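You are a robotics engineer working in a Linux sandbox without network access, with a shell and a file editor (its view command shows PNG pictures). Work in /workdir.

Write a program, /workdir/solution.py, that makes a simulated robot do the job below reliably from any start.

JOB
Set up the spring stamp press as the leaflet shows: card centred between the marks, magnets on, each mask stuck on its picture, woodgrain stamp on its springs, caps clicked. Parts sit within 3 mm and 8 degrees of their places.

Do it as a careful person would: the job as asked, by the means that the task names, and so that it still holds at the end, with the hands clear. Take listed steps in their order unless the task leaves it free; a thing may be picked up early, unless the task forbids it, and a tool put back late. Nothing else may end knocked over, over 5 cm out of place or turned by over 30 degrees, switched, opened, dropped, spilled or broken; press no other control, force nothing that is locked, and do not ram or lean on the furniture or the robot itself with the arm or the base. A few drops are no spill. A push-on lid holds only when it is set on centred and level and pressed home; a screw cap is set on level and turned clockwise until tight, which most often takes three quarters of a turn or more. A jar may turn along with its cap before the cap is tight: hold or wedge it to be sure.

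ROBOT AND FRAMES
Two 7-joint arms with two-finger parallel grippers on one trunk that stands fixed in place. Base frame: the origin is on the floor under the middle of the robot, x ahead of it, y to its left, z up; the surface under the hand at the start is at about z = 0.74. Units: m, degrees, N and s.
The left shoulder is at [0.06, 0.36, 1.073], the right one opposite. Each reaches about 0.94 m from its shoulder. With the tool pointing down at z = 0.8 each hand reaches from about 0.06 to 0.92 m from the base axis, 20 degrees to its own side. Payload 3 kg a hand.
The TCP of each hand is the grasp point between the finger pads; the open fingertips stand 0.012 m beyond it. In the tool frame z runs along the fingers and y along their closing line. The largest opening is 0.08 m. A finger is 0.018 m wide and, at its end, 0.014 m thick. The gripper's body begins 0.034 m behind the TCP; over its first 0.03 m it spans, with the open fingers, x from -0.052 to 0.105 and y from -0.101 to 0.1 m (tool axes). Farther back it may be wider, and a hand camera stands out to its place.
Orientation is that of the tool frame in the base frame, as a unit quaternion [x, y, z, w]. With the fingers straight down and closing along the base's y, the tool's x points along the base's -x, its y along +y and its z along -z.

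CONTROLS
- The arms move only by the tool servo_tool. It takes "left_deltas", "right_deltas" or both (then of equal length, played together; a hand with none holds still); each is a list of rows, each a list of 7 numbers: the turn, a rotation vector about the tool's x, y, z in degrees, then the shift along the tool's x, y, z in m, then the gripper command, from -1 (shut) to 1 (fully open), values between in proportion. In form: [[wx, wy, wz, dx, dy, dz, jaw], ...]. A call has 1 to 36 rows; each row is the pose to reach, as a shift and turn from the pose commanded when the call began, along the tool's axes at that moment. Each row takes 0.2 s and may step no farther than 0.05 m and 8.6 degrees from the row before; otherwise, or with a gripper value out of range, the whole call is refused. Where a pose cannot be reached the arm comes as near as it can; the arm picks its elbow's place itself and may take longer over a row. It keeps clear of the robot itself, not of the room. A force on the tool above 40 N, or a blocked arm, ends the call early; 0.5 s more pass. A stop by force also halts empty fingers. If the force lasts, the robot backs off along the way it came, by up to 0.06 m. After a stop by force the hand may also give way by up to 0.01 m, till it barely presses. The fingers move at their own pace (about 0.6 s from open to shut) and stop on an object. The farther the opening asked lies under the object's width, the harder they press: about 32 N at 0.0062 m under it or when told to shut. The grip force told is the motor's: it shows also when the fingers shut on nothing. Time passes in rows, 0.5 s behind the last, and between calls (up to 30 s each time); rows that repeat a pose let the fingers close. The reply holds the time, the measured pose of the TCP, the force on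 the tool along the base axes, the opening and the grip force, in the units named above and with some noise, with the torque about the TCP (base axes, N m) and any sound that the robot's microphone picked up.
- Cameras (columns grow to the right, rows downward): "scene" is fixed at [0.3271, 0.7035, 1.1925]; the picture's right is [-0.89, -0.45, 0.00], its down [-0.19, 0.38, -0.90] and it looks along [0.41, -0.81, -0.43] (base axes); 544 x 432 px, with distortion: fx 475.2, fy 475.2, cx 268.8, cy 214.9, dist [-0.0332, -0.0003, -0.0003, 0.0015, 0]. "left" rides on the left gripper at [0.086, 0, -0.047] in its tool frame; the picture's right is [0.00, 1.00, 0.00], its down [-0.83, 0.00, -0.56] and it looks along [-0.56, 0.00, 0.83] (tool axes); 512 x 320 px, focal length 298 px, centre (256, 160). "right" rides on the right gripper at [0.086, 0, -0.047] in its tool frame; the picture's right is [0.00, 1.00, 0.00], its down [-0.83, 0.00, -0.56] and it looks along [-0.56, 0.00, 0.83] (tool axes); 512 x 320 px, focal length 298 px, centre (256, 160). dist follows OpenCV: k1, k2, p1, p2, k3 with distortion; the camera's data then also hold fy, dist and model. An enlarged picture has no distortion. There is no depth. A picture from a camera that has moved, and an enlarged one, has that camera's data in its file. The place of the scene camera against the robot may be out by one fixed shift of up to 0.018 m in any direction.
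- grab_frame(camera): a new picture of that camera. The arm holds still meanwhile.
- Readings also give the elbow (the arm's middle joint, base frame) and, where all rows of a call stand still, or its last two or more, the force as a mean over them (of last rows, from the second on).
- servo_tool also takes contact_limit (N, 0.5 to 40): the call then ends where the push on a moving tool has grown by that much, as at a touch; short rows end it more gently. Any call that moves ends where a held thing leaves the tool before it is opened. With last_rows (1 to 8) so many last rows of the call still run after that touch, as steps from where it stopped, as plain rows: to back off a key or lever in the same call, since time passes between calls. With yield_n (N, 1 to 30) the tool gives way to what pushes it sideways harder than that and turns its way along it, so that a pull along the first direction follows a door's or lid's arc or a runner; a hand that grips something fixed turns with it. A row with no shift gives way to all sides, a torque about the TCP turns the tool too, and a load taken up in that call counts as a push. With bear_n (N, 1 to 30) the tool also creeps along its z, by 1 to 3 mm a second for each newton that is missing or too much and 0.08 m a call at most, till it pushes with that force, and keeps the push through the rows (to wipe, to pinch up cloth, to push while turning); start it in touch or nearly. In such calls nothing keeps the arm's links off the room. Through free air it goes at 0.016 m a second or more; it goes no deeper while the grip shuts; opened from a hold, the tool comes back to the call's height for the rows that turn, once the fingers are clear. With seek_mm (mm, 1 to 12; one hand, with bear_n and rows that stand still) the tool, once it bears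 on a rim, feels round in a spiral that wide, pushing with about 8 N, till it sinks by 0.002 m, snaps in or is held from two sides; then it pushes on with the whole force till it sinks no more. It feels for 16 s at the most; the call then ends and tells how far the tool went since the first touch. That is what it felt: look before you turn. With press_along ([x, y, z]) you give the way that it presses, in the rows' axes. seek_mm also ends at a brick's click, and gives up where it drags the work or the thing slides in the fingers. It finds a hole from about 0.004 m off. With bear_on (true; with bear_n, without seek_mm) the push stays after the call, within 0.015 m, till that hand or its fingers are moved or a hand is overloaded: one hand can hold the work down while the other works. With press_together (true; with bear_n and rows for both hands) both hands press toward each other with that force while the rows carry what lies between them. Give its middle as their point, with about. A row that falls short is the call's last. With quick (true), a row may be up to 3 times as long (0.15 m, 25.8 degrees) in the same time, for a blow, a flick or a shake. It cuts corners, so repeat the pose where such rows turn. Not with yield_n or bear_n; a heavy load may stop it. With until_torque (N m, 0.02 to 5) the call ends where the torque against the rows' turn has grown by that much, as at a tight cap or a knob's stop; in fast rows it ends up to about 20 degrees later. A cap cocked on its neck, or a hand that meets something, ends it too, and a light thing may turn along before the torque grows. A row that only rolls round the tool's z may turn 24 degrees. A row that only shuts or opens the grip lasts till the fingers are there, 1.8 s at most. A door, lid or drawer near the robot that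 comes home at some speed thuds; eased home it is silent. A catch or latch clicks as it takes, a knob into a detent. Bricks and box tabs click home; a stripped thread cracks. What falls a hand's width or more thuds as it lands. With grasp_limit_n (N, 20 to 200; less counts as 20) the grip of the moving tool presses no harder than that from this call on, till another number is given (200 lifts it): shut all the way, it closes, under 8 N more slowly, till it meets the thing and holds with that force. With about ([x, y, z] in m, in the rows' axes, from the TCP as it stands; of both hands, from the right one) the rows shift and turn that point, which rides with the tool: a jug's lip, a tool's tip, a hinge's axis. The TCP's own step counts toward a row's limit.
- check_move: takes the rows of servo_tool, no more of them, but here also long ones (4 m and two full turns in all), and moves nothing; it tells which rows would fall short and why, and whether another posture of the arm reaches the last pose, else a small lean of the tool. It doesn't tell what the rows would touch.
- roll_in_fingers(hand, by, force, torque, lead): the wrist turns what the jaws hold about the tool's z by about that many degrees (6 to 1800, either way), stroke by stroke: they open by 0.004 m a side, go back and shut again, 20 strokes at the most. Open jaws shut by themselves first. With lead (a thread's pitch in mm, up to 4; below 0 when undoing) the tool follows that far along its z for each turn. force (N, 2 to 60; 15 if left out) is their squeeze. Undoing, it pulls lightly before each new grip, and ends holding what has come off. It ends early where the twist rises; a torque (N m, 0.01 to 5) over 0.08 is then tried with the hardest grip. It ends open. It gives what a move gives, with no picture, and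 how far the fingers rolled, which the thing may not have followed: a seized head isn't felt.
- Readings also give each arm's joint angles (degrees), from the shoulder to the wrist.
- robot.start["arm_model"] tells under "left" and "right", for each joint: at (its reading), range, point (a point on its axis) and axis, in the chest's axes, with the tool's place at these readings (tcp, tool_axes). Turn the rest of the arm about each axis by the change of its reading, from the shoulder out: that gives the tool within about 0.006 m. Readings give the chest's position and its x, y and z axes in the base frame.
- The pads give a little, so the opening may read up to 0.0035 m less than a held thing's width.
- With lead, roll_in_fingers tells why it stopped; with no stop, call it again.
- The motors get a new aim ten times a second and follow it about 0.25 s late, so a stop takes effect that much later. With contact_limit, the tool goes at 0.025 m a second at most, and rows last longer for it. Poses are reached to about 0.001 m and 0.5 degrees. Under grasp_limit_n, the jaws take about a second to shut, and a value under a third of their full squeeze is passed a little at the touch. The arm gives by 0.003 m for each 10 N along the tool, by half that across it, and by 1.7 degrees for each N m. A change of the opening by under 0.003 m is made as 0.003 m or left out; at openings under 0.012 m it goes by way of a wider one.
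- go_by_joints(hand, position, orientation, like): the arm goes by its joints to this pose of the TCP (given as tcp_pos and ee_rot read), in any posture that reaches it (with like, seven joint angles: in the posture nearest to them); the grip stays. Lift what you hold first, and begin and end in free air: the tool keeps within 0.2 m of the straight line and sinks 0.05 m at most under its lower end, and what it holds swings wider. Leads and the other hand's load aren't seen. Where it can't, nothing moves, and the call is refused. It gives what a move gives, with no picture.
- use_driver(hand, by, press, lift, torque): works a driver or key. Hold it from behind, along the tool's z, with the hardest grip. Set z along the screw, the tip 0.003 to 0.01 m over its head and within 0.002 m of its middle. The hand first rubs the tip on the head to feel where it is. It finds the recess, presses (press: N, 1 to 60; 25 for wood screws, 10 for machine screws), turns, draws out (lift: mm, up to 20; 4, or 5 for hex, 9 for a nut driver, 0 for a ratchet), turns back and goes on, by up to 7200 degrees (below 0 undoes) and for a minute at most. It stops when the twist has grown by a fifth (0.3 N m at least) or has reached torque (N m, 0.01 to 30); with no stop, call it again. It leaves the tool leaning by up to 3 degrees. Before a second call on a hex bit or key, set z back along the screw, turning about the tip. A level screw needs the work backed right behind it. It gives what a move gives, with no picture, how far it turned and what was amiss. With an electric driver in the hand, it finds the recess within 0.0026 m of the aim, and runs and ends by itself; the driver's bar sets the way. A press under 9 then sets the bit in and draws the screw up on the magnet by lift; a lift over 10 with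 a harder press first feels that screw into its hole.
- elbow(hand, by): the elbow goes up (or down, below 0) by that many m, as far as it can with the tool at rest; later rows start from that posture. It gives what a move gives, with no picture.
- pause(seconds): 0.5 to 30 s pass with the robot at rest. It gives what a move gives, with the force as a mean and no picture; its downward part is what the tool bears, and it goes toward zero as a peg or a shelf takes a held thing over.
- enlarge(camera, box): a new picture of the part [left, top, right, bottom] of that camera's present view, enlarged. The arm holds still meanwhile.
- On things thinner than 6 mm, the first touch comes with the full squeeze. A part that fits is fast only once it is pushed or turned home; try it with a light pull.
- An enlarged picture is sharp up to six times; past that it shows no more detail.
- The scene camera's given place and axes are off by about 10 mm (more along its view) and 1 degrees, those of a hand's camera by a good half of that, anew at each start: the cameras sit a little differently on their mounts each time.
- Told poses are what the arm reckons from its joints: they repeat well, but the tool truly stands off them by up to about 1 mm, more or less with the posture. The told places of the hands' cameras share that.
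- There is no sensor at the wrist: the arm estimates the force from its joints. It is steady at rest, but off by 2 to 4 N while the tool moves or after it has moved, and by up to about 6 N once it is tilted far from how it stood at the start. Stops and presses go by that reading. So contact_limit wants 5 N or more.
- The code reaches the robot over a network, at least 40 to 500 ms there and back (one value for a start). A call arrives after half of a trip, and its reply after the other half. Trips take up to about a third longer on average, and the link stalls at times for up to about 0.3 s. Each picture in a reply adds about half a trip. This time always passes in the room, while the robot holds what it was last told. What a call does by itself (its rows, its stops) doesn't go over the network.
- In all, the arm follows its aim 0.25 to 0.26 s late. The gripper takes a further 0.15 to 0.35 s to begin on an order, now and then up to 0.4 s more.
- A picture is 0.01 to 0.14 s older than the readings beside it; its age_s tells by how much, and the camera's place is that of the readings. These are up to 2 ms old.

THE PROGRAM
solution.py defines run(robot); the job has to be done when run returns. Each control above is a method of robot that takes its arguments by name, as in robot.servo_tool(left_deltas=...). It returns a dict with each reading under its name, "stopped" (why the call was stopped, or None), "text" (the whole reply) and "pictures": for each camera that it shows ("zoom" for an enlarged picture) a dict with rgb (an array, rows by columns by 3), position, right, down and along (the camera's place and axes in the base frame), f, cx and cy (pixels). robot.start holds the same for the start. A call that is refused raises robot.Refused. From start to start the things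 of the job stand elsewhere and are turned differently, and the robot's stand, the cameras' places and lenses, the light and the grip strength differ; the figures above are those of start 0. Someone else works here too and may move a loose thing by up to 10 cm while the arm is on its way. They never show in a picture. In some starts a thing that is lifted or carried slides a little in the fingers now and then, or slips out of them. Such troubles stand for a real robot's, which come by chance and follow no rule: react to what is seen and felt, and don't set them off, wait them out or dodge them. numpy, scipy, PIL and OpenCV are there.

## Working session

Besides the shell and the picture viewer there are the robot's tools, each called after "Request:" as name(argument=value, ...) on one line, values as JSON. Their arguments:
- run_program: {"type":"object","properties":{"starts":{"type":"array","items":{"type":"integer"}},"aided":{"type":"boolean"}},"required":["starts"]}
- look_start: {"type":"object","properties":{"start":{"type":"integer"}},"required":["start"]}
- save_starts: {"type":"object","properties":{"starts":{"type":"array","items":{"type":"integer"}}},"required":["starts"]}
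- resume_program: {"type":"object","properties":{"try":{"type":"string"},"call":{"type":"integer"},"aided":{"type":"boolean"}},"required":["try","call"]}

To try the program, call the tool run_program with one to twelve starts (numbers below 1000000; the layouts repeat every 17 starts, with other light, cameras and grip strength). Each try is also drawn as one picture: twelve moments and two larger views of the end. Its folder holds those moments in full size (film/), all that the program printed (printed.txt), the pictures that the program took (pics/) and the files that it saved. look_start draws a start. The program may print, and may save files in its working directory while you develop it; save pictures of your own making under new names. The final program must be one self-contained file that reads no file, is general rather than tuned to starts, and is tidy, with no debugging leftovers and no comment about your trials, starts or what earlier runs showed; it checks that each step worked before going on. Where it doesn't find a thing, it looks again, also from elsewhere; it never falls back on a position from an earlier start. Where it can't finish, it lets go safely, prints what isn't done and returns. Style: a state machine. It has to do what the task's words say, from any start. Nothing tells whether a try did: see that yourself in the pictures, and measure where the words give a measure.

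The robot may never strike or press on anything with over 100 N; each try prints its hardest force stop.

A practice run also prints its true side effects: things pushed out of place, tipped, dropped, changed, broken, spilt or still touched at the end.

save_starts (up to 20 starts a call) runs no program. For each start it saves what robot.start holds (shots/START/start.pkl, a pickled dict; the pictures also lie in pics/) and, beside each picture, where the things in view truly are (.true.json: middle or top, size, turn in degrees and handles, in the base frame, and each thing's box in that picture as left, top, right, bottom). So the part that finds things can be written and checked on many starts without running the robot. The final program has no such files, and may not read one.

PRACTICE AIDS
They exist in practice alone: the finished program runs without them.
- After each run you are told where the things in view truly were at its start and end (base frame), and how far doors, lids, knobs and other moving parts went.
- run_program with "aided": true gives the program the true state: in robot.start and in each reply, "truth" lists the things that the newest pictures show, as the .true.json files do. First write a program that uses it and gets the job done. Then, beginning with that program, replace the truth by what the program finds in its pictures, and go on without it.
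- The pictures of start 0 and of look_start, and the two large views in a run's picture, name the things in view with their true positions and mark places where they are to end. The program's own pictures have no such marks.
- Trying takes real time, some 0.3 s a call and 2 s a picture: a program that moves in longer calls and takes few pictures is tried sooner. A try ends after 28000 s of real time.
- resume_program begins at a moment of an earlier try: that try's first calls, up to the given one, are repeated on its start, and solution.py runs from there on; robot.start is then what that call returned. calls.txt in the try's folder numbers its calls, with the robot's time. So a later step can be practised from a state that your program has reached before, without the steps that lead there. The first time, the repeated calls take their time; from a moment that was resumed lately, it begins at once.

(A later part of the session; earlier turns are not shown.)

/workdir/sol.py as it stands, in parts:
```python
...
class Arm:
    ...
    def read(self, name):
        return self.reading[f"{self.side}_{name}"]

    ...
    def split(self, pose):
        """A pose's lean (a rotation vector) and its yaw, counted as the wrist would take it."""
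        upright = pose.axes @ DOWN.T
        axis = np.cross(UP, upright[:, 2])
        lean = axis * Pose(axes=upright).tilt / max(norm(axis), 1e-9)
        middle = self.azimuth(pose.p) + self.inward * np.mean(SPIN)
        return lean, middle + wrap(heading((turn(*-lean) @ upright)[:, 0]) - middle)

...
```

```bash
cd /workdir; cat src/80_job.py src/55_bench.py src/50_calibration.py
```

```text
# ---------------------------------------------------------------- the state machine

class Job:
    """Each state is a method that does its work and returns the next state, or None at the end."""

    ATTEMPTS = 6

    def __init__(self, robot):
        self.robot, self.bench = robot, Bench()
        self.arms = {side: Arm(robot, side, self.bench) for side in ("left", "right")}
        self.steps, self.audits = leaflet(), 3
        self.arm = self.seating = None
        self.card_step = self.steps[0]
        self.attempts = self.slides = self.rightings = self.pulled = 0
        self.state = self.calibrate

    @property
    def step(self):
        return self.steps[0]

    def wanted(self, arm):
        """The things that this arm has still to put in place."""
        return list(dict.fromkeys(step.thing for step in self.steps if step.side == arm.side))

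    def run(self):
        while self.state:
            try:
                self.state = self.state()
            except (Trouble, self.robot.Refused) as trouble:
                print(f"{self.step.name}: {trouble}")
                self.state = self.recover

    # -- getting to know the table

    def spots(self, arm):
        """Points spread over the table, beginning on the arm's own side."""
        return [self.bench.spot(x, -y * arm.inward)
                for y in (0.22, 0.0, 0.42, -0.2) for x in (0, 0.14, -0.18)]

    def first_sight(self, arm):
        for spot in sorted(self.spots(arm), key=lambda spot: apart(spot, self.bench.middle)):
            view = arm.look(spot, 0.38, tilts=(0, 10, 20))
            near = level(spot + UP * PLATEN_HEIGHT)
            pose = view and fit_bare_press(view, guess_press(view, near, 0.3, range(0, 360, 4)))
            if pose:
                return view, pose
        raise Trouble("the press is nowhere to be seen")

    def sightings(self, arm):
        """The press as one hand's camera sees it from many sides."""
        found = [self.first_sight(arm)]
        press = level(found[0][1].p, found[0][1].yaw)
        facing = turn(z=arm.azimuth(press.p))
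        for yaw, tilt, roll in ((-70, 0, 0), (0, 0, -25), (0, -20, 0), (0, 15, 0), (0, 0, 25),
                                (80, 0, 0)):
            axes = hand_axes(yaw * arm.inward, tilt, roll)
            pose, _ = arm.best([(arm.aimed(press.p, 0.25, facing @ turn(y=-lean) @ axes), lean)
                                for lean in range(0, 21, 5)], self.bench.obstacles(), 0, (0,))
            if pose:
                arm.travel(pose)
                view = arm.snap()
                guess = guess_press(view, press, 0.15, (-2, 0, 2))
                found.append((view, fit_bare_press(view, guess)))
        return [(view, pose) for view, pose in found if pose]

    def survey(self, arm):
        """Looks over the arm's side of the table for the kit and for what stands in the way."""
        bench, axes, views = self.bench, hand_axes(0, 12), []
        eye = bench.press.p + (-0.2, -0.17 * arm.inward, 0.32) - axes @ arm.camera.p
        for shift in ((0, 0, 0), (0, -0.06 * arm.inward, 0), (-0.045, 0, 0)):
            arm.travel(Pose(eye + shift, axes))
            views.append(arm.snap())
        bench.clutter = np.r_[bench.clutter, standing_points(views, bench.table)]
        bench.put_press(bench.press)
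        bench.note(views[0], self.wanted(arm))
        return views

    def feel_platen(self, arm, views):
        """The platen's height, felt with the shut fingertips; adds a close view of it to `views`."""
        press = self.bench.press
        tool, _ = arm.best([(press * level(mm(x, y, 0)) * Grip(0, yaw, 0).pose, 0)
                            for x in (-35, 0, 35) for y in (0, -50) for yaw in range(0, 360, 45)],
                           self.bench.obstacles(), 0)
        if tool is None:
            return None
        arm.travel(tool.shifted(UP * 60 * MM))
        views.append(arm.snap())
        self.bench.confirm_press(views[-1])
        arm.go(tool.shifted(UP * 12 * MM))
        short = arm.feel(tool.shifted(-UP * 8 * MM))
        height = arm.pose.p[2] - FINGERTIP
        arm.rise(60 * MM)
        return height if 2 * MM < short < 14 * MM else None

    def calibrate(self):
        for arm in self.arms.values():
            arm.jaw = 0
            arm.go(arm.home)
        for side in ("right", "left"):
            if self.arms[side].platen is None:
                arm = self.take_up(side)
                sightings = self.sightings(arm)
                arm.mount, press, agreeing = calibrated(sightings)
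                if agreeing < max(5, len(sightings) - 1):
                    arm.mount = Pose()
                    raise Trouble("the pictures of the press do not agree")
                self.bench.put_press(press)
                if side == "right":
                    self.bench.middle = press.p
                views = [view for view, _ in sightings] + self.survey(arm)
                platen = self.feel_platen(arm, views)
                sightings = [(view, fit_bare_press(view, press)) for view in views]
                arm.mount, press, _ = calibrated([pair for pair in sightings if pair[1]], platen)
                arm.platen = press.p[2]
                self.bench.put_press(press)
        return self.draw_nearer

    def draw_nearer(self):
        """Where the far end of the press is at the end of the arms' reach, pulls it in a little."""
        arm, bench = self.arm, self.bench
        beyond = max(apart(bench.press(mm(0, 100, 0)), self.arms["right"].shoulder),
                     apart(bench.press(mm(20, 50, 0)), self.arms["left"].shoulder)) - 0.82
        pull = min(1.2 * beyond, 42 * MM - self.pulled)
        points = bench.press.local(bench.obstacles())
        ahead = points[(abs(points[:, 0]) < 88 * MM) & (points[:, 1] < -119 * MM), 1]
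        pull = min(pull, -128 * MM - ahead.max(initial=-1))
        tool, _ = arm.best([(bench.press * level(mm(0, -100, 0)) * Grip(12, yaw, 10).pose, 0)
                            for yaw in range(0, 360, 30)], bench.obstacles(), 26 * MM)
        if pull > 10 * MM and tool:
            self.pulled += pull
            arm.jaw = 26 * MM
            arm.travel(tool.shifted(UP * 55 * MM))
            if arm.ease(tool):
                arm.set_jaw(0, grasp_limit_n=20)
                arm.feel(tool.shifted(bench.press.axes @ (0, -pull, 0)), limit=20, step=3 * MM)
                bench.put_press(bench.press.shifted((arm.pose.p - tool.p) * (1, 1, 0)))
            arm.let_go(26 * MM)
            self.locate_press()
        return self.find

    def take_up(self, side):
        """Makes that arm the working one, with the other one out of its way."""
        if self.arm and self.arm.side != side:
            self.arm.travel(self.arm.home)
        self.arm = self.arms[side]
        return self.arm

    def locate_press(self):
        """Looks at the press, which is loose, and gives the view in which it was found."""
        arm, bench = self.arm, self.bench
        last = level((*bench.press.p[:2], arm.platen), bench.press.yaw)
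        for distance, yaw in ((0.24, 0), (0.3, 45), (0.38, 0), (0.38, -45)):
            view = arm.look(last.p, distance, yaws=(yaw, yaw + 30))
            for anew in (False, True) if view else ():
                guess = guess_press(view, last, 0.25, range(-40, 41, 4)) if anew else last
                pose, share = fit([view], covered_press_model, guess, "xyZ", (6, 3, 1.5))
                if share > 0.6:
                    bench.put_press(pose)
                    if apart(pose.p, last.p) < 20 * MM:
                        return view
                    last = pose
                    break
        raise Trouble("the press is not where it was")

    # -- one step of the leaflet

    def begin(self):
        self.attempts = self.slides = self.rightings = 0
        if self.step.thing is BAR and self.audits:
            return self.audit
        if self.step.side != self.arm.side:
            self.take_up(self.step.side)
            self.locate_press()
        return self.find

    def audit(self):
        """Looks all the parts on the press over once more, before the bar covers them."""
        bench = self.bench
        for step in reversed(list(bench.seated)):
            error = step.inspect(self.arm)
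            if error is None or not step.is_right(error, 1.3):
                del bench.seated[step]
                bench.expect(step.thing, step.target(bench))
                self.steps.insert(0, step)
        self.audits = 0 if self.step.thing is BAR else self.audits - 1
        return self.begin

    def examine(self, guess):
        """Looks closely at what may be the step's thing, and tells whether it is."""
        bench, step, thing = self.bench, self.step, self.step.thing
        view = self.arm.zoom(guess(thing.middle), thing.span)
        pose, share = thing.settle(view, guess)
        if share < thing.sure or bench.is_seated(thing, pose.p):
            return False
        if not -12 * MM < pose(thing.middle)[2] - bench.table < 75 * MM:
            return False
        sunk = max(bench.table - pose(thing.bulk)[:, 2].min(), 0)
        pose = Pose(view.at_height(view.pixels(pose.p), pose.p[2] + sunk), pose.axes)
        step.found, step.view = pose, view
        bench.forget(guess.p)
        bench.expect(thing, pose)
        return True

    def find(self):
        """Looks for the step's thing where it was last seen, and then all over the table."""
        arm, bench, thing = self.arm, self.bench, self.step.thing
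        spots, tried = [pose.p for pose in bench.seen.get(thing, [])[:3]] + self.spots(arm), []
        yaw = (0, 45, -45)[self.attempts // 2 % 3]
        while spots and len(tried) < 20:
            tried.append(spots.pop(0))
            view = arm.look(tried[-1], 0.23 + thing.span / 3, yaws=(yaw, yaw - 30, yaw + 30, 60))
            if view is None:
                continue
            bench.note(view, self.wanted(arm))
            hunches = [pose for pose in thing.hunches(view, bench.table + 4 * MM)
                       if not bench.screened(view, pose.p) and not bench.is_seated(thing, pose.p)]
            for guess in bench.seen[thing][:5] + hunches[:3]:
                if thing.is_shown(view, guess):
                    if self.examine(guess):
                        return self.stand_up if is_fallen(self.step.found) else self.pick
                elif apart(tried + spots[:3], guess.p).min() > 30 * MM:
                    spots.insert(0, guess.p)
        raise Trouble("it is nowhere to be seen")

    def stand_up(self):
        """Looks at a fallen part from its end, and brings it one move nearer to standing."""
        arm, found = self.arm, self.step.found
        self.rightings += 1
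        if self.rightings > 8:
            raise Trouble("it will not stand up")
        along = arm.inward * (heading(found.axes[:, 2]) - arm.azimuth(found.p))
        if arm.visit(found.p, 0.2, yaws=(along, along + 180), tilts=(5, 15)):
            self.examine(found)
        if not is_fallen(self.step.found):
            return self.pick
        move = Righting(self.step)
        move.pick(arm)
        move.seat(arm, move.carry(arm))
        return self.find

    def pick(self):
        self.step.pick(self.arm)
        return self.carry

    def carry(self):
        self.seating = self.step.carry(self.arm)
        return self.seat

    def seat(self):
        self.step.seat(self.arm, self.seating)
        return self.check_card

    def check_card(self):
        """Sees where the press and the card are now, and whether the card needs centring."""
        bench, laying = self.bench, self.step is self.card_step
        card, share = CARD.verify(self.locate_press(), self.card_step.target(bench))
        if share > 0.55 and apart(card.p, bench.press.p) < 35 * MM:
            bench.card = bench.press.inverse() * card
        elif laying:
            bench.card = None
        if self.arm.load:
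            return self.carry
        error, slack = self.card_step.inspect(self.arm), 1 + self.slides / 5 if laying else 2.7
        if error and self.slides < 5 and all(step.thing is not BAR for step in bench.seated):
            if norm(error.p) > slack * 0.8 * MM or abs(error.yaw) > slack * 0.7:
                return self.centre
        return self.check

    def centre(self):
        self.slides += 1
        self.bench.seen[CARD] = []
        self.card_step.centre(self.arm)
        return self.check_card

    def check(self):
        step, bench = self.step, self.bench
        error = step.inspect(self.arm)
        if error is None:
            if step.grip or step is self.card_step:
                bench.expect(step.thing, step.target(bench))
            return self.retry(self.find)
        if not step.is_right(error):
            return self.retry(self.pick)
        if step is not self.card_step:
            bench.seated[step] = bench.press.inverse() * step.target(bench)
        bench.forget(step.target(bench).p)
        self.steps.pop(0)
        if step.thing not in self.wanted(self.arm):
            bench.seen.pop(step.thing, None)
        return self.begin if self.steps else self.finish

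    # -- when something has gone wrong

    def retry(self, state):
        self.attempts += 1
        return state if self.attempts < self.ATTEMPTS else self.finish

    def recover(self):
        self.attempts += 1
        if self.attempts >= self.ATTEMPTS:
            return self.finish
        if self.arms["left"].platen is None:
            return self.calibrate
        self.arm.refresh()
        self.arm.rise(30 * MM)
        if not self.arm.is_loaded():
            self.arm.lose_load()
        elif self.attempts % 2 == 0 and self.step.source:
            self.step.put_back(self.arm)
        return self.check_card

    def finish(self):
        with contextlib.suppress(Trouble, self.robot.Refused):
            if self.arm.is_loaded():
                self.step.put_back(self.arm)
        for arm in self.arms.values():
            with contextlib.suppress(Trouble, self.robot.Refused):
                arm.travel(arm.home)
        if self.steps:
            print("Not done:", ", ".join(step.name for step in self.steps))
        return None


def run(robot):
    Job(robot).run()
# ---------------------------------------------------------------- what stands where

class Bench:
    """The places of the press, of the kit's things and of whatever else stands in the way."""

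    def __init__(self):
        self.press = None
        self.middle = np.array([0.66, 0, 0])    # of the kit: where the press stood at first
        self.card = None                # in the press's frame, once it lies there
        self.doubted = False
        self.table = TABLE_ROUGHLY
        self.clutter = np.zeros((0, 3))
        self.bumps = np.zeros((0, 3))   # where the fingertips met something unseen
        self.seen = {}                  # thing: the poses in which it was last seen lying loose
        self.vacated = {"left": [], "right": []}
        self.seated = {}                # step: its thing's pose in the press's frame

    def put_press(self, pose):
        self.press, self.table = pose, pose.p[2] - PLATEN_HEIGHT
        self.sweep(pose, box((-85, 85), (-105, 105), (0, 50)), 12 * MM)

    def press_model(self, view, pose):
        if self.card is None:
            return bare_press_model(view, pose)
        rim = self.card(CARD.model(view, pose * self.card)[0][0])
        covered = [step.thing for step in self.seated]
        pictures = [(self.card(pieces(mask.outline + mask.place, 4 * MM)), "dark", "line", 0.04)
                    for mask in MASKS if mask not in covered]
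        return covered_press_model(view, pose) + [(rim, "white", "edge"), *pictures]

    def confirm_press(self, view):
        """Makes sure from close by that the press has not been moved, and refines its pose.

        After one doubt the press is sought anew, and that finding stands even if little shows here.
        """
        pose, share = fit([view], self.press_model, self.press, "xyzZ", (4, 2, 1.5), 0.7,
                          np.array([1, 1, 0.5, 1]))
        self.doubted = share < 0.45 and not self.doubted
        if self.doubted:
            raise Trouble("the press is no longer where it was")
        if share >= 0.45:
            self.put_press(level((*pose.p[:2], self.press.p[2]), pose.yaw))

    def obstacles(self, without=None):
        """Points of everything in the way; `without` is the place of a thing to leave out."""
        if self.press is None:
            return self.clutter
        loose = [pose(thing.bulk) for thing, poses in self.seen.items() for pose in poses
                 if without is None or apart(pose.p, without) > 12 * MM]
        seated = [self.press(pose(step.thing.bulk)) for step, pose in self.seated.items()]
        return np.concatenate([self.clutter, self.bumps, self.press(PRESS_BULK), *loose, *seated])

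    def sweep(self, pose, corners, margin):
        """Drops from the clutter what lies within a thing that is known in its own right."""
        points = pose.local(self.clutter)
        inside = ((points > corners.min(0) - margin) & (points < corners.max(0) + margin)).all(1)
        self.clutter = self.clutter[~inside]

    def screened(self, view, point):
        """Whether something tall, such as the leaflet, stands between a camera and a point."""
        tall = self.clutter[self.clutter[:, 2] > self.table + 70 * MM] - view.pose.p
        sight = (point - view.pose.p) / norm(point - view.pose.p)
        return (norm(np.cross(tall, sight), axis=1) < 10 * MM).any()

    def spot(self, x, y):
        """The point of the table that lies so far from the middle of the kit."""
        return np.array([self.middle[0] + x, self.middle[1] + y, self.table])

    def on_press(self, point):
        return (abs(self.press.local(point)[:2]) < mm(85, 118)).all()

    def is_seated(self, thing, point):
        """Whether something of that kind is already in its place there."""
        return any(type(step.thing) is type(thing) and apart(self.press(pose.p), point) < 14 * MM
                   for step, pose in self.seated.items())

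    def note(self, view, things):
        """Takes note of the loose things that a view shows, and forgets those that have gone."""
        for thing in things:
            unseen = [pose for pose in self.seen.get(thing, []) if not thing.is_shown(view, pose)]
            shown = [pose for pose in thing.guesses(view, self.table + 8 * MM)
                     if not self.screened(view, pose.p) and not self.is_seated(thing, pose.p)]
            kept = [old for old in unseen if all(apart(old.p, new.p) > 20 * MM for new in shown)]
            self.seen[thing] = sorted(shown + kept, key=lambda pose: not self.on_press(pose.p))
            for pose in shown:
                self.sweep(pose, thing.bulk, 15 * MM)

    def expect(self, thing, pose):
        self.seen.setdefault(thing, []).insert(0, pose)

    def forget(self, point):
        self.seen = {thing: [pose for pose in poses if apart(pose.p, point) > 15 * MM]
                     for thing, poses in self.seen.items()}
# ---------------------------------------------------------------- calibration and survey

def calibrated(sightings, platen=None):
    """A camera's mount, the press's pose and how many of the (view, pose found in it) pairs agree.

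    `platen` is the height at which the fingers felt the platen, if they have.
    """
    groups = [traced([view], bare_press_model, pose, 2) for view, pose in sightings]
    traces = sum(groups, [])
    first = level(sightings[0][1].p, sightings[0][1].yaw)

    def unpack(v):
        return Pose().nudged(v[:6]), first.nudged([*v[6:9], 0, 0, v[9]])

    def residuals(v):
        mount, press = unpack(v)
        for view, _ in sightings:
            view.pose = view.told * mount
        felt = np.full(30, 0 if platen is None else 0.3 * (press.p[2] - platen) / MM)
        return np.r_[misses(traces, press), felt, v[:3] / 15, v[3:6] / 0.6]

    rough = least_squares(residuals, np.zeros(10), loss="soft_l1").x
    result = least_squares(residuals, rough, loss="cauchy", f_scale=0.5)
    mount, press = unpack(result.x)
    return mount, press, sum(np.median(abs(misses(group, press))) < 0.9 for group in groups)


def standing_points(views, table):
    """Points of whatever stands well above the table, by stereo from shifted views."""
    first = views[0]
    pixels = np.dstack(np.meshgrid(*map(np.arange, first.size))).astype(float)
    heights = first.pose.p[2] - 1 / np.linspace(1 / (first.pose.p[2] - table),
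                                                1 / (first.pose.p[2] - table - 0.17), 64)
    textures = []
    for view in views:
        image = np.log(cv2.GaussianBlur(view.rgb, (0, 0), 0.8) + 0.08)
        textures.append(image - cv2.GaussianBlur(image, (0, 0), 4))
    costs = []
    for z in heights:
        points = first.at_height(pixels, z)
        unlike = [abs(sample(texture, view.pixels(points)) - textures[0]).sum(2)
                  for view, texture in zip(views[1:], textures[1:])]
        costs.append(cv2.blur(sum(unlike), (7, 7)))
    costs = np.array(costs)
    best = costs.argmin(0)
    rivals = np.where(abs(np.arange(len(heights))[:, None, None] - best) > 4, costs, np.inf)
    sure = (costs.min(0) + 0.01 < 0.65 * rivals.min(0)) & (heights[best] > table + 30 * MM)
    labels = np.where(sure, best, -50).astype(np.int16)
    cv2.filterSpeckles(labels, -50, 60, 1)
    chosen = (labels >= 0) & (first.rays(pixels)[..., 2] < 0)
    points = first.at_height(pixels[chosen], heights[best[chosen], None])
    return grounded(np.unique(np.round(points / (6 * MM)), axis=0) * 6 * MM, table)


def grounded(points, table):
    """Leaves out the small clusters of points that float in the air: they are false matches."""
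    tree = cKDTree(points)
    _, labels = connected_components(tree.sparse_distance_matrix(tree, 19 * MM))
    footed = np.isin(labels, labels[points[:, 2] < table + 65 * MM])
    return points[footed | (np.bincount(labels)[labels] > 60)]
```

```bash
cd /workdir; cat x/log.py x/g.py x/nomask.py; cat x/dev.py | head -120; grep -n "forearm" runs/045_start*/log.txt runs/04[0-4]_start*/log.txt | cut -c1-220
```

```text
import os
SAVE=True
def _tap(cls,name,fn):
    old=getattr(cls,name)
    def new(s,*a,**k):
        r=old(s,*a,**k); fn(s,r,*a); return r
    new.__name__=name; setattr(cls,name,new)
TN={'magnet':'knob magnet','spring':'coil','cap':'post cap','card':'card panel','stamp bar':'stamp bar'}
def tru(robot,thing,near):
    T=[t for t in robot.last if TN.get(thing.name,thing.name) in t['name']]
    if not T: return '?'
    t=min(T,key=lambda t:norm(np.array(t['centre'])-near.p)); c=near(mm(0,0,{'magnet':10,'spring':16,'cap':9,'card':-.5,'stamp bar':15.5}.get(thing.name,8)))
    return 'err(%.1f %.1f %.1f y%.1f t%.0f/%.0f)'%(*(c-t['centre'])*1e3,0 if isinstance(thing,Round) else wrap(near.yaw-t['yaw']),near.tilt,t.get('tilt',0))
def final(robot):
    T=lambda n:[level(t['centre'],t['yaw']) for t in robot.T(n)]
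    if not T('stamp press') or not T('card panel'): return ''
    P,C=T('stamp press')[0],T('card panel')[0]; e=P.inverse()*C; o='card %.1f/%.0f'%(apart(e.p,(0,0,0))*1e3,e.yaw)
    for m in MASKS:
        for q in T(m.name): e=C.inverse()*q; o+=' %.1f/%.0f'%(apart(e.p,m.place)*1e3,e.yaw) if apart(e.p,m.place)<.1 else ''
    return o+' mag '+' '.join('%.1f'%(1e3*min(apart(C.local(q.p),mm(42*k,-55*k,0)) for k in (1,-1))) for q in T('magnet'))
def run(robot):
    robot=Rec(robot); out=open('log.txt','w'); os.makedirs('st',exist_ok=True)
    THINGS={t.name:t for t in (CARD,BAR,MAGNET,SPRING,CAP,*MASKS)}
    class P(pickle.Pickler):
        def persistent_id(s,o):
            if o is robot: return ('robot',)
            if isinstance(o,type) and globals().get(o.__name__) is o: return ('class',o.__name__)
            if isinstance(o,(Card,Bar,Round,Mask)): return ('thing',o.name)
    class U(pickle.Unpickler):
        def persistent_load(s,i): return robot if i[0]=='robot' else globals()[i[1]] if i[0]=='class' else THINGS[i[1]]
    RES=globals().get('RESUME')
    if RES:
        import glob; d,robot.start,robot.n,name=U(open(glob.glob('/workdir/runs/%s*/st/%d_*'%RES)[0],'rb')).load()
        J=Job(robot); J.__dict__.update(d)
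        fresh={s.name:s for s in leaflet()}
        for s in J.steps: s.__dict__.update({k:v for k,v in fresh[s.name].__dict__.items() if k not in s.__dict__ or k=='grips'})
        for side,a in J.arms.items(): a.__dict__.update({k:v for k,v in Arm(robot,side,J.bench).__dict__.items() if k not in a.__dict__})
        J.bench.__dict__.update({k:v for k,v in Bench().__dict__.items() if k not in J.bench.__dict__})
    else: J=Job(robot); name='calibrate'
    def save(n):
        if n in('stand_up','begin','find','centre','pick','carry','seat','check_card'):
            with open('st/%d_%s'%(robot.n,n),'wb') as f: P(f).dump(({k:v for k,v in J.__dict__.items() if k!='state'},robot.start,robot.n,n))
    def say(*a): print('%4.0f #%d'%(max(x.reading['clock'] for x in J.arms.values()),robot.n),*a,file=out,flush=True)
    def wrapstate(n):
        old=getattr(Job,n)
        def new(s):
            robot.tag=n+':'+(s.steps[0].name if s.steps else ''); st=s.steps[0] if s.steps else None
            if SAVE: save(n)
            try: r=old(s)
            except Exception as e: say('!!',robot.tag,repr(e)[:200]); raise
            if n=='stand_up': say('STAND',fmt(st.found),st.found.axes[:,2].round(2),robot.now(TN[st.thing.name])[:150],'->',r.__name__)
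            if n=='audit': say('AUDIT',[x.name for x in s.steps[:-3]])
            if n=='find': say(robot.tag,fmt(st.found),tru(robot,st.thing,st.found))
            if n=='pick': say('  pick',fmt(st.found),tru(robot,st.thing,st.found),'op',s.arm.read('opening'),'hand yaw %.0f tilt %.0f'%(wrap(s.arm.split(s.arm.pose)[1]),np.degrees(np.arcsin(s.arm.pose.axes[2,0]))*-1),'layover' if getattr(st,'layover',None) else '')
            if n=='carry' and st.grip: say('  held',fmt(st.grip.pose*s.arm.load[1]),tru(robot,st.thing,s.arm.pose*s.arm.load[1]),'op',s.arm.read('opening'),CONF[0])
            if n=='carry' and not st.grip: say('  held',CONF[0])
            if n=='check_card': CONF[1]='card %s press %s'%(fmt(s.bench.card),fmt(s.bench.press))
            if n=='check_card' and r.__name__!='check': say('  '+CONF[1],'->',r.__name__)
            if n=='check': e=CONF[2]; say('  check',fmt(e),e and tru(robot,st.thing,st.target(s.bench)*e),CONF[1],'->',r.__name__)
            if n in('calibrate','draw_nearer'): say(n,fmt(s.bench.press),robot.now('stamp press'),[round(a.platen*1e3,1) for a in s.arms.values()])
            return r
        new.__name__=n; setattr(Job,n,new)
    for n in 'stand_up audit calibrate draw_nearer begin find pick carry seat check_card check centre recover finish'.split(): wrapstate(n)
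    def felt(a,r,goal,*k):
        if robot.tag.startswith('seat') or r>.0015: say('    feel short %.1f'%(r*1e3),a.reading.get('heard',''),a.read('ft_force'))
    _tap(Arm,'feel',felt)
    def played(a,r,*k):
        if r and 'changed by as much' not in r: say('    STOP',r[:200])
        elif a.reading.get('heard') and not robot.tag.endswith('cap'): say('    HEARD',a.reading['heard'])
    _tap(Arm,'play',played)
    oldc=Bench.confirm_press
    def conf(b,v):
        p=b.press; q,sh=fit([v],b.press_model,p,"xyZ",(4,2,1.5),.7,damping=1); CONF[0]='conf %s %.2f'%(fmt(p.inverse()*q),sh)
        if sh<.6: say('    '+CONF[0])
        oldc(b,v)
    Bench.confirm_press=conf; CONF=['','',None]
    for c in (Step,CardStep): _tap(c,'inspect',lambda s,r,*a:CONF.__setitem__(2,r))
    oldview=Arm.view
    def view(a,p):
        v=oldview(a,p)
        if robot.log and robot.log[-1]['pic'] is p: robot.log[-1].update(mount=(a.mount.p,a.mount.axes),tool=(a.pose.p,a.pose.axes),fingers=v.fingers,press=J.bench.press and (J.bench.press.p,J.bench.press.axes),load=a.load and (a.load[1].p,a.load[1].axes))
        return v
    Arm.view=view
    J.state=getattr(J,name)
    try: globals().get('experiment',lambda J,r,s:J.run())(J,robot,say)
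    except TooSlow: say('GUARD')
    except Exception:
        import traceback; say('CRASH',traceback.format_exc()[-900:])
    finally:
        say('END real %.0f'%(time.time()-T0),[s.name for s in J.steps],final(robot)); pickle.dump(dict(log=robot.log,clutter=J.bench.clutter),open('data.pkl','wb'))
GUARD=3300
_leaflet=leaflet
def leaflet(): return [s for s in _leaflet() if not isinstance(s,MaskStep)]
GUARD=1300
import pickle,time
T0=time.time(); GUARD=900
class TooSlow(BaseException): pass
np.set_printoptions(precision=4,suppress=True,linewidth=200)
def fmt(p): return 'None' if p is None else '(%.1f %.1f %.1f | %.1f t%.1f)'%(*(p.p*1e3),p.yaw,p.tilt)
class Rec:
    def __init__(s,robot): s.r=robot; s.start=robot.start; s.Refused=robot.Refused; s.log=[]; s.tag=''; s.truth={}; s.last=[]; s.n=0; s.clock=robot.start['clock']; s.note(robot.start)
    def note(s,r):
        if r.get('truth'): s.last=r['truth']
        for name in {t['name'] for t in r.get('truth') or []}:
            new=[t for t in r['truth'] if t['name']==name]
            if len(new)>=len(s.truth.get(name,[])): s.truth[name]=new
    def T(s,n): return [t for k,v in s.truth.items() if n in k for t in v]
    def now(s,n): return ' '.join('(%.1f %.1f %.1f y%.1f t%.0f)'%(*np.array(t['centre'])*1e3,t['yaw'],t.get('tilt',0)) for t in s.last if n in t['name'])
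    def __getattr__(s,n):
        def f(**k):
            if time.time()-T0>GUARD: raise TooSlow()
            s.n+=1; t=time.time(); r=getattr(s.r,n)(**k); s.note(r); s.real=time.time()-t; s.took=r.get('clock',s.clock)-s.clock; s.clock=r.get('clock',s.clock); s.reply=r
            with open('times.txt','a') as o: o.write('%d %s %s %.1f +%.1f real %.1f\n'%(s.n,s.tag,n,s.clock,s.took,s.real))
            if 'right_elbow' in r:
                with open('joints.txt','a') as o: o.write('%d %s | %s %s | %s %s\n'%(s.n,s.tag,r['left_elbow'],r['left_joint angles'],r['right_elbow'],r['right_joint angles']))
            for p in (r.get('pictures') or {}).values(): s.log.append(dict(tag=s.tag,side=k.get('camera'),pic=p,truth=r.get('truth')))
            return r
        return f
def rep(a,t):
    r=a.reading; print(t,r['clock'],np.array(a.read('tcp_pos'))*1e3,'F',a.read('ft_force'),'op',a.read('opening'),a.read('grip_force'),(r['stopped'] or '')[:70],r.get('heard',''))
runs/045_start15/log.txt:55: 650 #377     STOP stopped in row 7 (right hand): the arm was blocked (forearm on something outside); the commanded pose is now the measured one
runs/045_start15/log.txt:56: 650 #377 !! pick:far spring Trouble('the right arm was stopped: stopped in row 7 (right hand): the arm was blocked (forearm on something outside); the commanded pose is now the measured one')
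runs/045_start3/log.txt:49: 661 #308     STOP stopped in row 10 (right hand): the arm was blocked (forearm on something outside); the commanded pose is now the measured one
runs/045_start3/log.txt:50: 661 #308 !! pick:far spring Trouble('the right arm was stopped: stopped in row 10 (right hand): the arm was blocked (forearm on something outside); the commanded pose is now the measured one')
runs/045_start3/log.txt:58: 721 #339     STOP stopped in row 13 (right hand): the arm was blocked (forearm on something outside); the commanded pose is now the measured one
runs/045_start3/log.txt:59: 721 #339 !! pick:far spring Trouble('the right arm was stopped: stopped in row 13 (right hand): the arm was blocked (forearm on something outside); the commanded pose is now the measured one')
runs/042_start12/log.txt:6: 101 #52     STOP stopped in row 2 (right hand): the arm was blocked (forearm on something outside); the commanded pose is now the measured one
runs/042_start12/log.txt:7: 101 #52 !! calibrate:card Trouble('the right arm was stopped: stopped in row 2 (right hand): the arm was blocked (forearm on something outside); the commanded pose is now the measured one')
runs/042_start12/log.txt:8: 103 #54     STOP stopped in row 2 (right hand): the arm was blocked (forearm on something outside); the commanded pose is now the measured one
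runs/042_start12/log.txt:9: 103 #54 !! calibrate:card Trouble('the right arm was stopped: stopped in row 2 (right hand): the arm was blocked (forearm on something outside); the commanded pose is now the measured one')
runs/042_start12/log.txt:10: 107 #56     STOP stopped in row 3 (right hand): the arm was blocked (forearm on something outside); the commanded pose is now the measured one
```

```bash
cd /workdir; cat runs/045_start3/joints.txt | awk '{print}' | cut -c1-200 | sed -n 1,400p | awk 'NR%6==1' | sed 's/|[^|]*|/|/' | head -80; cat runs/045_start3/log.txt | cut -c1-160 | tail -40
```

```text
1 calibrate:card | [0.194, -0.3351, 1.37] [7.5, 10.0, 4.8, 116.1, -1.0, 53.9, 12.8]
11 calibrate:card | [0.239, -0.287, 1.3358] [15.5, 22.0, 15.6, 124.0, -14.7, 20.3, 10.4]
23 calibrate:card | [0.3222, -0.2478, 1.233] [15.9, 47.2, 25.9, 90.2, -25.4, 48.7, 12.3]
31 calibrate:card | [-0.03, -0.3151, 1.384] [-14.6, -31.8, 14.4, 154.9, 9.0, 56.6, -7.4]
43 calibrate:card | [-0.03, -0.3151, 1.384] [-14.6, -31.8, 14.3, 154.9, 9.0, 56.6, -7.4]
53 calibrate:card | [-0.03, -0.316, 1.3842] [-14.5, -31.8, 14.3, 154.9, 9.0, 56.6, -7.3]
62 pick:card | [-0.03, -0.316, 1.3842] [-14.5, -31.8, 14.3, 154.9, 8.9, 56.6, -7.3]
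69 seat:card | [-0.03, -0.316, 1.3842] [-14.5, -31.8, 14.3, 154.9, 8.9, 56.6, -7.3]
77 centre:card | [-0.03, -0.316, 1.3842] [-14.5, -31.8, 14.3, 154.9, 8.9, 56.6, -7.3]
83 check_card:card | [-0.03, -0.316, 1.3842] [-14.5, -31.8, 14.3, 154.9, 8.9, 56.6, -7.3]
91 centre:card | [-0.03, -0.316, 1.3842] [-14.5, -31.8, 14.3, 154.9, 8.9, 56.6, -7.3]
101 pick:far magnet | [0.3129, -0.3529, 1.2791] [-2.1, 36.4, 11.1, 109.5, -18.1, 32.0, 51.7]
109 seat:far magnet | [0.3609, -0.2471, 1.129] [12.7, 67.7, 32.8, 60.5, -31.7, 56.9, -40.7]
117 find:near magnet | [0.322, -0.358, 1.2681] [-6.7, 39.7, 23.4, 84.9, -14.8, 73.8, 8.1]
126 carry:near magnet | [0.312, -0.2701, 1.2599] [13.6, 41.2, 20.1, 104.6, -21.4, 37.8, 51.7]
134 check:near magnet | [0.308, -0.2839, 1.2711] [7.9, 39.5, 30.3, 90.7, -19.4, 70.7, 11.2]
145 pick:beech mask | [-0.0301, -0.3088, 1.3831] [-16.6, -32.2, 16.4, 154.7, 10.4, 56.8, -8.4]
152 seat:beech mask | [-0.0301, -0.3088, 1.3831] [-16.6, -32.2, 16.4, 154.7, 10.4, 56.8, -8.4]
158 seat:beech mask | [-0.0301, -0.3088, 1.3831] [-16.6, -32.2, 16.4, 154.7, 10.4, 56.8, -8.4]
164 seat:beech mask | [-0.0301, -0.3088, 1.3831] [-16.6, -32.2, 16.4, 154.7, 10.4, 56.8, -8.4]
175 pick:birch mask | [-0.0298, -0.3089, 1.3829] [-16.6, -32.2, 16.3, 154.7, 10.4, 56.8, -8.4]
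182 seat:birch mask | [-0.0298, -0.3089, 1.3829] [-16.6, -32.2, 16.3, 154.7, 10.3, 56.8, -8.4]
188 seat:birch mask | [-0.0298, -0.3089, 1.3829] [-16.6, -32.2, 16.3, 154.7, 10.3, 56.8, -8.4]
194 seat:birch mask | [-0.0298, -0.3089, 1.3829] [-16.5, -32.2, 16.3, 154.7, 10.3, 56.8, -8.4]
207 pick:maple mask | [-0.0298, -0.3089, 1.3829] [-16.5, -32.2, 16.3, 154.7, 10.3, 56.8, -8.3]
215 seat:maple mask | [-0.0298, -0.3089, 1.3829] [-16.5, -32.2, 16.3, 154.7, 10.3, 56.8, -8.3]
221 seat:maple mask | [-0.0298, -0.3089, 1.3829] [-16.5, -32.2, 16.3, 154.7, 10.3, 56.8, -8.3]
227 seat:maple mask | [-0.0298, -0.3089, 1.3829] [-16.5, -32.2, 16.3, 154.7, 10.3, 56.8, -8.3]
235 find:small acorn mask | [-0.03, -0.3091, 1.383] [-16.5, -32.2, 16.2, 154.7, 10.3, 56.8, -8.3]
245 pick:small acorn mask | [-0.03, -0.3092, 1.3829] [-16.4, -32.2, 16.2, 154.7, 10.3, 56.8, -8.3]
252 seat:small acorn mask | [-0.0301, -0.3092, 1.3832] [-16.4, -32.2, 16.2, 154.7, 10.3, 56.8, -8.3]
258 seat:small acorn mask | [-0.0302, -0.3092, 1.383] [-16.4, -32.2, 16.2, 154.7, 10.3, 56.8, -8.3]
264 seat:small acorn mask | [-0.0302, -0.3092, 1.383] [-16.4, -32.2, 16.2, 154.7, 10.3, 56.8, -8.3]
275 pick:large acorn mask | [-0.031, -0.3091, 1.383] [-16.4, -32.2, 16.2, 154.7, 10.3, 56.8, -8.3]
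282 seat:large acorn mask | [-0.03, -0.3091, 1.3832] [-16.4, -32.2, 16.2, 154.7, 10.3, 56.8, -8.3]
288 seat:large acorn mask | [-0.03, -0.3091, 1.3831] [-16.4, -32.2, 16.2, 154.7, 10.3, 56.8, -8.3]
294 seat:large acorn mask | [-0.0311, -0.3091, 1.3832] [-16.4, -32.2, 16.2, 154.7, 10.3, 56.8, -8.3]
302 begin:far spring | [-0.031, -0.3089, 1.3829] [-16.4, -32.2, 16.2, 154.7, 10.2, 56.8, -8.3]
311 recover:far spring | [0.3449, -0.422, 1.2189] [-19.3, 50.0, 25.5, 89.5, -23.7, 38.4, -14.6]
324 recover:far spring | [0.36, -0.2481, 1.139] [13.0, 65.7, 30.7, 53.1, -28.0, 53.1, -8.8]
336 find:far spring | [0.3529, -0.3762, 1.216] [-8.6, 50.1, 19.9, 66.7, -4.8, 75.6, 46.7]
 299 #135   check (-0.1 -0.4 0.0 | -0.0 t0.0) err(-0.5 0.3 -0.5 y0.0 t0/0) card (-0.4 -0.4 1.0 | -0.1 t0.0) press (660.1 23.1 755.5 | -95.6 t0.0) -> begin
 312 #141 find:beech mask (824.4 227.8 747.5 | -84.6 t0.0) err(0.4 -0.2 -0.5 y0.4 t0/0)
 325 #147   pick (825.1 227.8 746.5 | -84.5 t0.0) err(1.1 -0.2 -30.5 y0.5 t0/0) op 0.0116 hand yaw 6 tilt 5 
 329 #149   held (0.7 -0.5 -0.2 | -0.8 t0.1) err(0.0 -0.1 -0.6 y-0.1 t0/0) op 0.0116 conf (-0.2 -0.3 0.0 | -0.1 t0.0) 0.86
 336 #151     feel short 3.2  [-1.7, 0.5, 4.9]
 370 #168   check (-0.4 0.3 0.0 | 1.4 t0.0) err(-0.4 -0.1 0.1 y0.9 t0/0) card (-0.3 -0.1 1.0 | 0.1 t0.0) press (660.1 21.8 755.5 | -95.7 t0.0) -> begin
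 374 #171 find:birch mask (834.2 275.0 747.5 | -69.5 t0.0) err(0.2 0.0 -0.5 y0.5 t0/0)
 390 #178   pick (835.5 275.7 745.5 | -69.4 t0.0) err(1.5 -0.3 -31.5 y-0.4 t0/1) op 0.0116 hand yaw 21 tilt 5 
 394 #180   held (0.5 -0.1 0.6 | -0.5 t0.1) err(1.5 -0.0 -1.4 y-0.1 t0/1) op 0.0116 conf (-0.1 -0.2 0.0 | 0.0 t0.0) 0.98
 401 #182     feel short 2.3  [-1.6, -0.5, 4.8]
 436 #199   check (0.2 -1.7 0.0 | 1.2 t0.0) err(-0.4 0.4 0.1 y0.6 t0/0) card (-0.3 0.3 1.0 | 0.1 t0.0) press (660.1 21.7 755.5 | -95.7 t0.0) -> begin
 444 #206 find:maple mask (822.3 180.0 747.5 | -114.6 t0.0) err(-0.7 -0.0 -0.5 y0.4 t0/0)
 460 #212   pick (822.7 179.7 747.0 | -114.7 t0.0) err(-0.3 0.7 -31.0 y-29.7 t0/0) op 0.0007 hand yaw -85 tilt -5 
 465 #214   held (0.4 0.3 -0.2 | 0.2 t0.1) err(-0.5 0.0 -0.5 y0.5 t0/0) op 0.0007 conf (-0.5 -0.3 0.0 | -0.0 t0.0) 0.91
 473 #217     feel short 3.5  [-2.1, -1.3, 1.3]
 508 #234   check (0.2 -0.3 0.0 | -0.4 t0.0) err(-0.6 0.8 0.1 y0.0 t0/0) card (-0.1 0.5 1.0 | 0.0 t0.0) press (660.1 21.8 755.5 | -95.7 t0.0) -> begin
 515 #239 find:small acorn mask (768.6 199.8 747.5 | -84.4 t0.0) err(-0.4 -0.2 -0.5 y-0.4 t0/0)
 530 #245   pick (768.6 199.8 747.1 | -84.8 t0.0) err(-0.4 -0.2 -30.9 y0.2 t0/0) op 0.0007 hand yaw -85 tilt 5 
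 534 #247   held (-0.4 -0.1 -0.2 | 0.1 t0.1) err(-0.7 0.1 0.4 y0.6 t0/0) op 0.0007 conf (-0.5 -0.2 0.0 | -0.1 t0.0) 1.00
 541 #249     feel short 3.7  [-1.5, -1.8, -0.2]
 577 #269   check (-0.4 -0.2 0.0 | -0.1 t0.0) err(-0.8 0.9 0.1 y0.2 t0/0) card (0.1 1.1 1.0 | -0.1 t0.0) press (660.2 21.6 755.5 | -95.7 t0.0) -> begin
 581 #272 find:large acorn mask (775.0 259.5 747.5 | -109.0 t0.0) err(0.0 -0.5 -0.5 y-0.0 t0/0)
 598 #279   pick (775.1 259.4 747.3 | -109.9 t0.0) err(0.1 0.4 -30.7 y0.1 t0/0) op 0.0003 hand yaw -110 tilt 20 
 603 #281   held (-0.3 0.0 -0.3 | -0.3 t0.2) err(-0.4 -0.2 -0.8 y-0.3 t0/0) op 0.0003 conf (-1.1 -0.5 0.0 | 0.1 t0.0) 0.96
 611 #284     feel short 3.2  [-1.1, 0.5, -2.4]
 642 #301   check (0.3 0.0 0.0 | -0.2 t0.0) err(0.1 0.0 0.1 y-0.9 t0/0) card (0.0 1.2 1.0 | -0.0 t0.0) press (660.2 21.6 755.5 | -95.7 t0.0) -> begin
 655 #307 find:far spring (784.9 -327.5 739.2 | 0.0 t0.0) err(2.9 -0.5 -8.8 y0.0 t0/0)
 661 #308     STOP stopped in row 10 (right hand): the arm was blocked (forearm on something outside); the commanded pose is now the measured one
 661 #308 !! pick:far spring Trouble('the right arm was stopped: stopped in row 10 (right hand): the arm was blocked (forearm on something outside); the command
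 664 #310     STOP stopped in row 2 (right hand): the arm was blocked; the commanded pose is now the measured one
 664 #310 !! recover:far spring Trouble('the right arm was stopped: stopped in row 2 (right hand): the arm was blocked; the commanded pose is now the measured o
 674 #316   check None None card (0.3 1.1 1.0 | -0.1 t0.0) press (659.9 23.1 755.5 | -95.7 t0.0) -> find
 682 #323 find:far spring (955.0 -21.2 750.3 | -135.0 t90.0) err(157.0 247.6 -13.7 y0.0 t90/0)
 682 #323 !! stand_up:far spring Trouble('no grip on it is within reach and clear of its surroundings')
 698 #329   check None None card (0.3 1.1 1.0 | -0.1 t0.0) press (659.9 23.1 755.5 | -95.7 t0.0) -> find
 714 #338 find:far spring (784.0 -328.8 747.6 | 0.0 t0.0) err(2.0 -1.8 -0.4 y0.0 t0/0)
 721 #339     STOP stopped in row 13 (right hand): the arm was blocked (forearm on something outside); the commanded pose is now the measured one
 721 #339 !! pick:far spring Trouble('the right arm was stopped: stopped in row 13 (right hand): the arm was blocked (forearm on something outside); the command
 724 #341     STOP stopped in row 3 (right hand): the arm was blocked; the commanded pose is now the measured one
 724 #341 END real 1676 ['far spring', 'near spring', 'stamp bar', 'far cap', 'near cap'] card 1.0/0 1.1/1 1.1/1 1.4/0 1.5/0 1.2/1 mag 0.9 1.5
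```

```bash
cd /workdir; cat > t50.py <<'E'
import glob,re,ast,numpy as np
for d in sorted(glob.glob('runs/04[345]_start*')):
    try: L=open(d+'/joints.txt').read().splitlines()
    except: continue
    R=[]
    for l in L:
        h,a,b=l.split('|'); m=re.findall(r'\[[^\]]*\]',b); R.append((h,ast.literal_eval(m[0]),ast.literal_eval(m[1])))
    lg=open(d+'/log.txt').read(); m=re.search(r'calibrate \(([-\d.]+) ([-\d.]+)',lg)
    w=min(R,key=lambda r:r[1][1])
    print(d[5:],m and m.groups(),w, 'BLOCK' if 'forearm' in lg else '')
E
python3 t50.py; sed -n 305,341p runs/045_start3/joints.txt | sed 's/|[^|]*|/|/'; ls runs/045_start3 runs/045_start3/film
```

```text
043_start0 ('660.3', '39.0') ('113 pick:near magnet ', [0.3118, -0.3912, 1.279], [-11.1, 36.6, 12.7, 117.6, -16.6, 27.2, 13.9]) 
043_start12 ('660.7', '12.8') ('2 calibrate:card ', [-0.0341, -0.379, 1.3851], [6.1, -31.5, -6.2, 155.3, -3.7, 55.8, 3.0]) 
043_start15 ('660.9', '35.5') ('131 pick:near magnet ', [0.2682, -0.3771, 1.3239], [-11.6, 25.5, 17.6, 131.5, -22.8, 20.6, 25.1]) 
043_start16 ('660.3', '42.8') ('141 pick:near magnet ', [0.3042, -0.3959, 1.287], [-12.4, 34.8, 12.4, 121.1, -16.5, 25.5, 12.9]) 
043_start2 ('705.2', '-6.1') ('126 pick:near magnet ', [0.3279, -0.394, 1.2562], [-10.4, 41.5, 10.6, 101.8, -11.7, 37.6, 6.9]) 
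043_start3 ('660.2', '22.0') ('2 calibrate:card ', [-0.0319, -0.365, 1.3861], [1.8, -31.0, -1.7, 154.9, -1.1, 56.2, 0.8]) 
043_start5 ('666.4', '46.0') ('2 calibrate:card ', [-0.032, -0.379, 1.3861], [6.3, -31.2, -6.4, 155.1, -3.6, 56.0, 3.1]) 
043_start9 ('715.3', '-116.7') ('125 pick:far magnet ', [0.2881, -0.416, 1.3], [-16.6, 31.4, 7.9, 127.3, -10.4, 21.9, -0.2]) 
044_start1 ('606.4', '-7.8') ('136 pick:near magnet ', [0.2861, -0.4059, 1.305], [-16.1, 30.5, 13.2, 130.1, -18.8, 21.1, 13.0]) 
044_start10 ('665.1', '40.1') ('149 pick:near magnet ', [0.3391, -0.379, 1.241], [-6.6, 44.5, 9.0, 95.4, -9.6, 41.0, 7.1]) 
044_start11 ('686.3', '-54.9') ('94 pick:far magnet ', [0.321, -0.3959, 1.266], [-11.1, 39.4, 10.8, 111.7, -13.6, 30.2, 9.3]) 
044_start13 ('755.4', '23.9') ('2 calibrate:card ', [-0.0329, -0.3639, 1.3859], [1.2, -31.1, -1.3, 155.2, -0.4, 55.9, 0.2]) 
044_start4 ('611.3', '-74.3') ('128 pick:near magnet ', [0.311, -0.4251, 1.271], [-17.7, 38.2, 10.6, 114.0, -14.3, 28.9, 3.6]) 
044_start6 ('565.2', '-63.9') ('372 pick:far cap ', [0.266, -0.4061, 1.3231], [-17.2, 25.7, 12.2, 134.8, -22.0, 16.4, 29.5]) 
044_start8 ('753.4', '24.4') ('2 calibrate:card ', [-0.034, -0.3692, 1.386], [3.1, -31.3, -3.0, 155.3, -1.9, 55.7, 1.4]) 
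045_start0 ('660.2', '39.1') ('112 pick:near magnet ', [0.312, -0.3952, 1.277], [-12.4, 37.0, 13.9, 117.2, -18.6, 27.9, 15.5]) 
045_start11 ('686.2', '-54.9') ('95 pick:far magnet ', [0.3208, -0.3991, 1.2649], [-12.1, 39.5, 11.6, 111.7, -14.9, 30.2, 10.2]) 
045_start12 ('660.5', '12.9') ('2 calibrate:card ', [-0.034, -0.3789, 1.3849], [6.1, -31.6, -6.2, 155.4, -3.8, 55.8, 3.0]) 
045_start13 ('755.4', '23.6') ('2 calibrate:card ', [-0.0329, -0.3639, 1.3859], [1.2, -31.1, -1.2, 155.1, -0.7, 55.9, 0.5]) 
045_start14 ('636.0', '-21.7') ('93 pick:far magnet ', [0.2628, -0.3999, 1.326], [-15.8, 24.8, 11.8, 133.7, -12.5, 22.6, -8.3]) 
045_start15 ('593.2', '-0.5') ('394 pick:far spring ', [0.2971, -0.426, 1.2871], [-28.2, 37.1, 41.1, 102.4, -35.6, 60.6, -17.0]) BLOCK
045_start16 ('660.4', '42.7') ('113 pick:near magnet ', [0.3051, -0.394, 1.2869], [-11.7, 34.7, 11.7, 121.0, -15.4, 25.8, 11.7]) 
045_start2 ('705.2', '-6.3') ('96 pick:far magnet ', [0.3201, -0.4111, 1.2641], [-15.6, 39.9, 14.5, 109.3, -14.6, 23.0, -7.4]) 
045_start3 ('660.1', '21.9') ('339 pick:far spring ', [0.3431, -0.4231, 1.2241], [-20.1, 49.2, 27.3, 88.1, -22.0, 42.6, -6.7]) BLOCK
045_start5 ('666.4', '46.0') ('2 calibrate:card ', [-0.0331, -0.38, 1.3861], [6.3, -31.4, -6.4, 155.1, -3.6, 56.0, 3.1]) 
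045_start7 ('661.8', '20.0') ('312 pick:far spring ', [0.3141, -0.3881, 1.276], [-13.9, 37.8, 24.1, 112.1, -13.7, 27.6, -43.3]) 
045_start9 ('715.2', '-116.8') ('147 pick:far magnet ', [0.2879, -0.4138, 1.3012], [-16.0, 31.3, 7.4, 127.5, -10.8, 21.9, 0.4]) 
runs/045_start3:
calls.txt
data.pkl
film
film.png
joints.txt
log.txt
pics
printed.txt
solution.py
st
taps.txt
times.txt

runs/045_start3/film:
00_0s.png
01_25s.png
02_70s.png
03_98s.png
04_124s.png
05_180s.png
06_223s.png
07_311s.png
08_389s.png
09_483s.png
10_661s.png
11_724s.png
```

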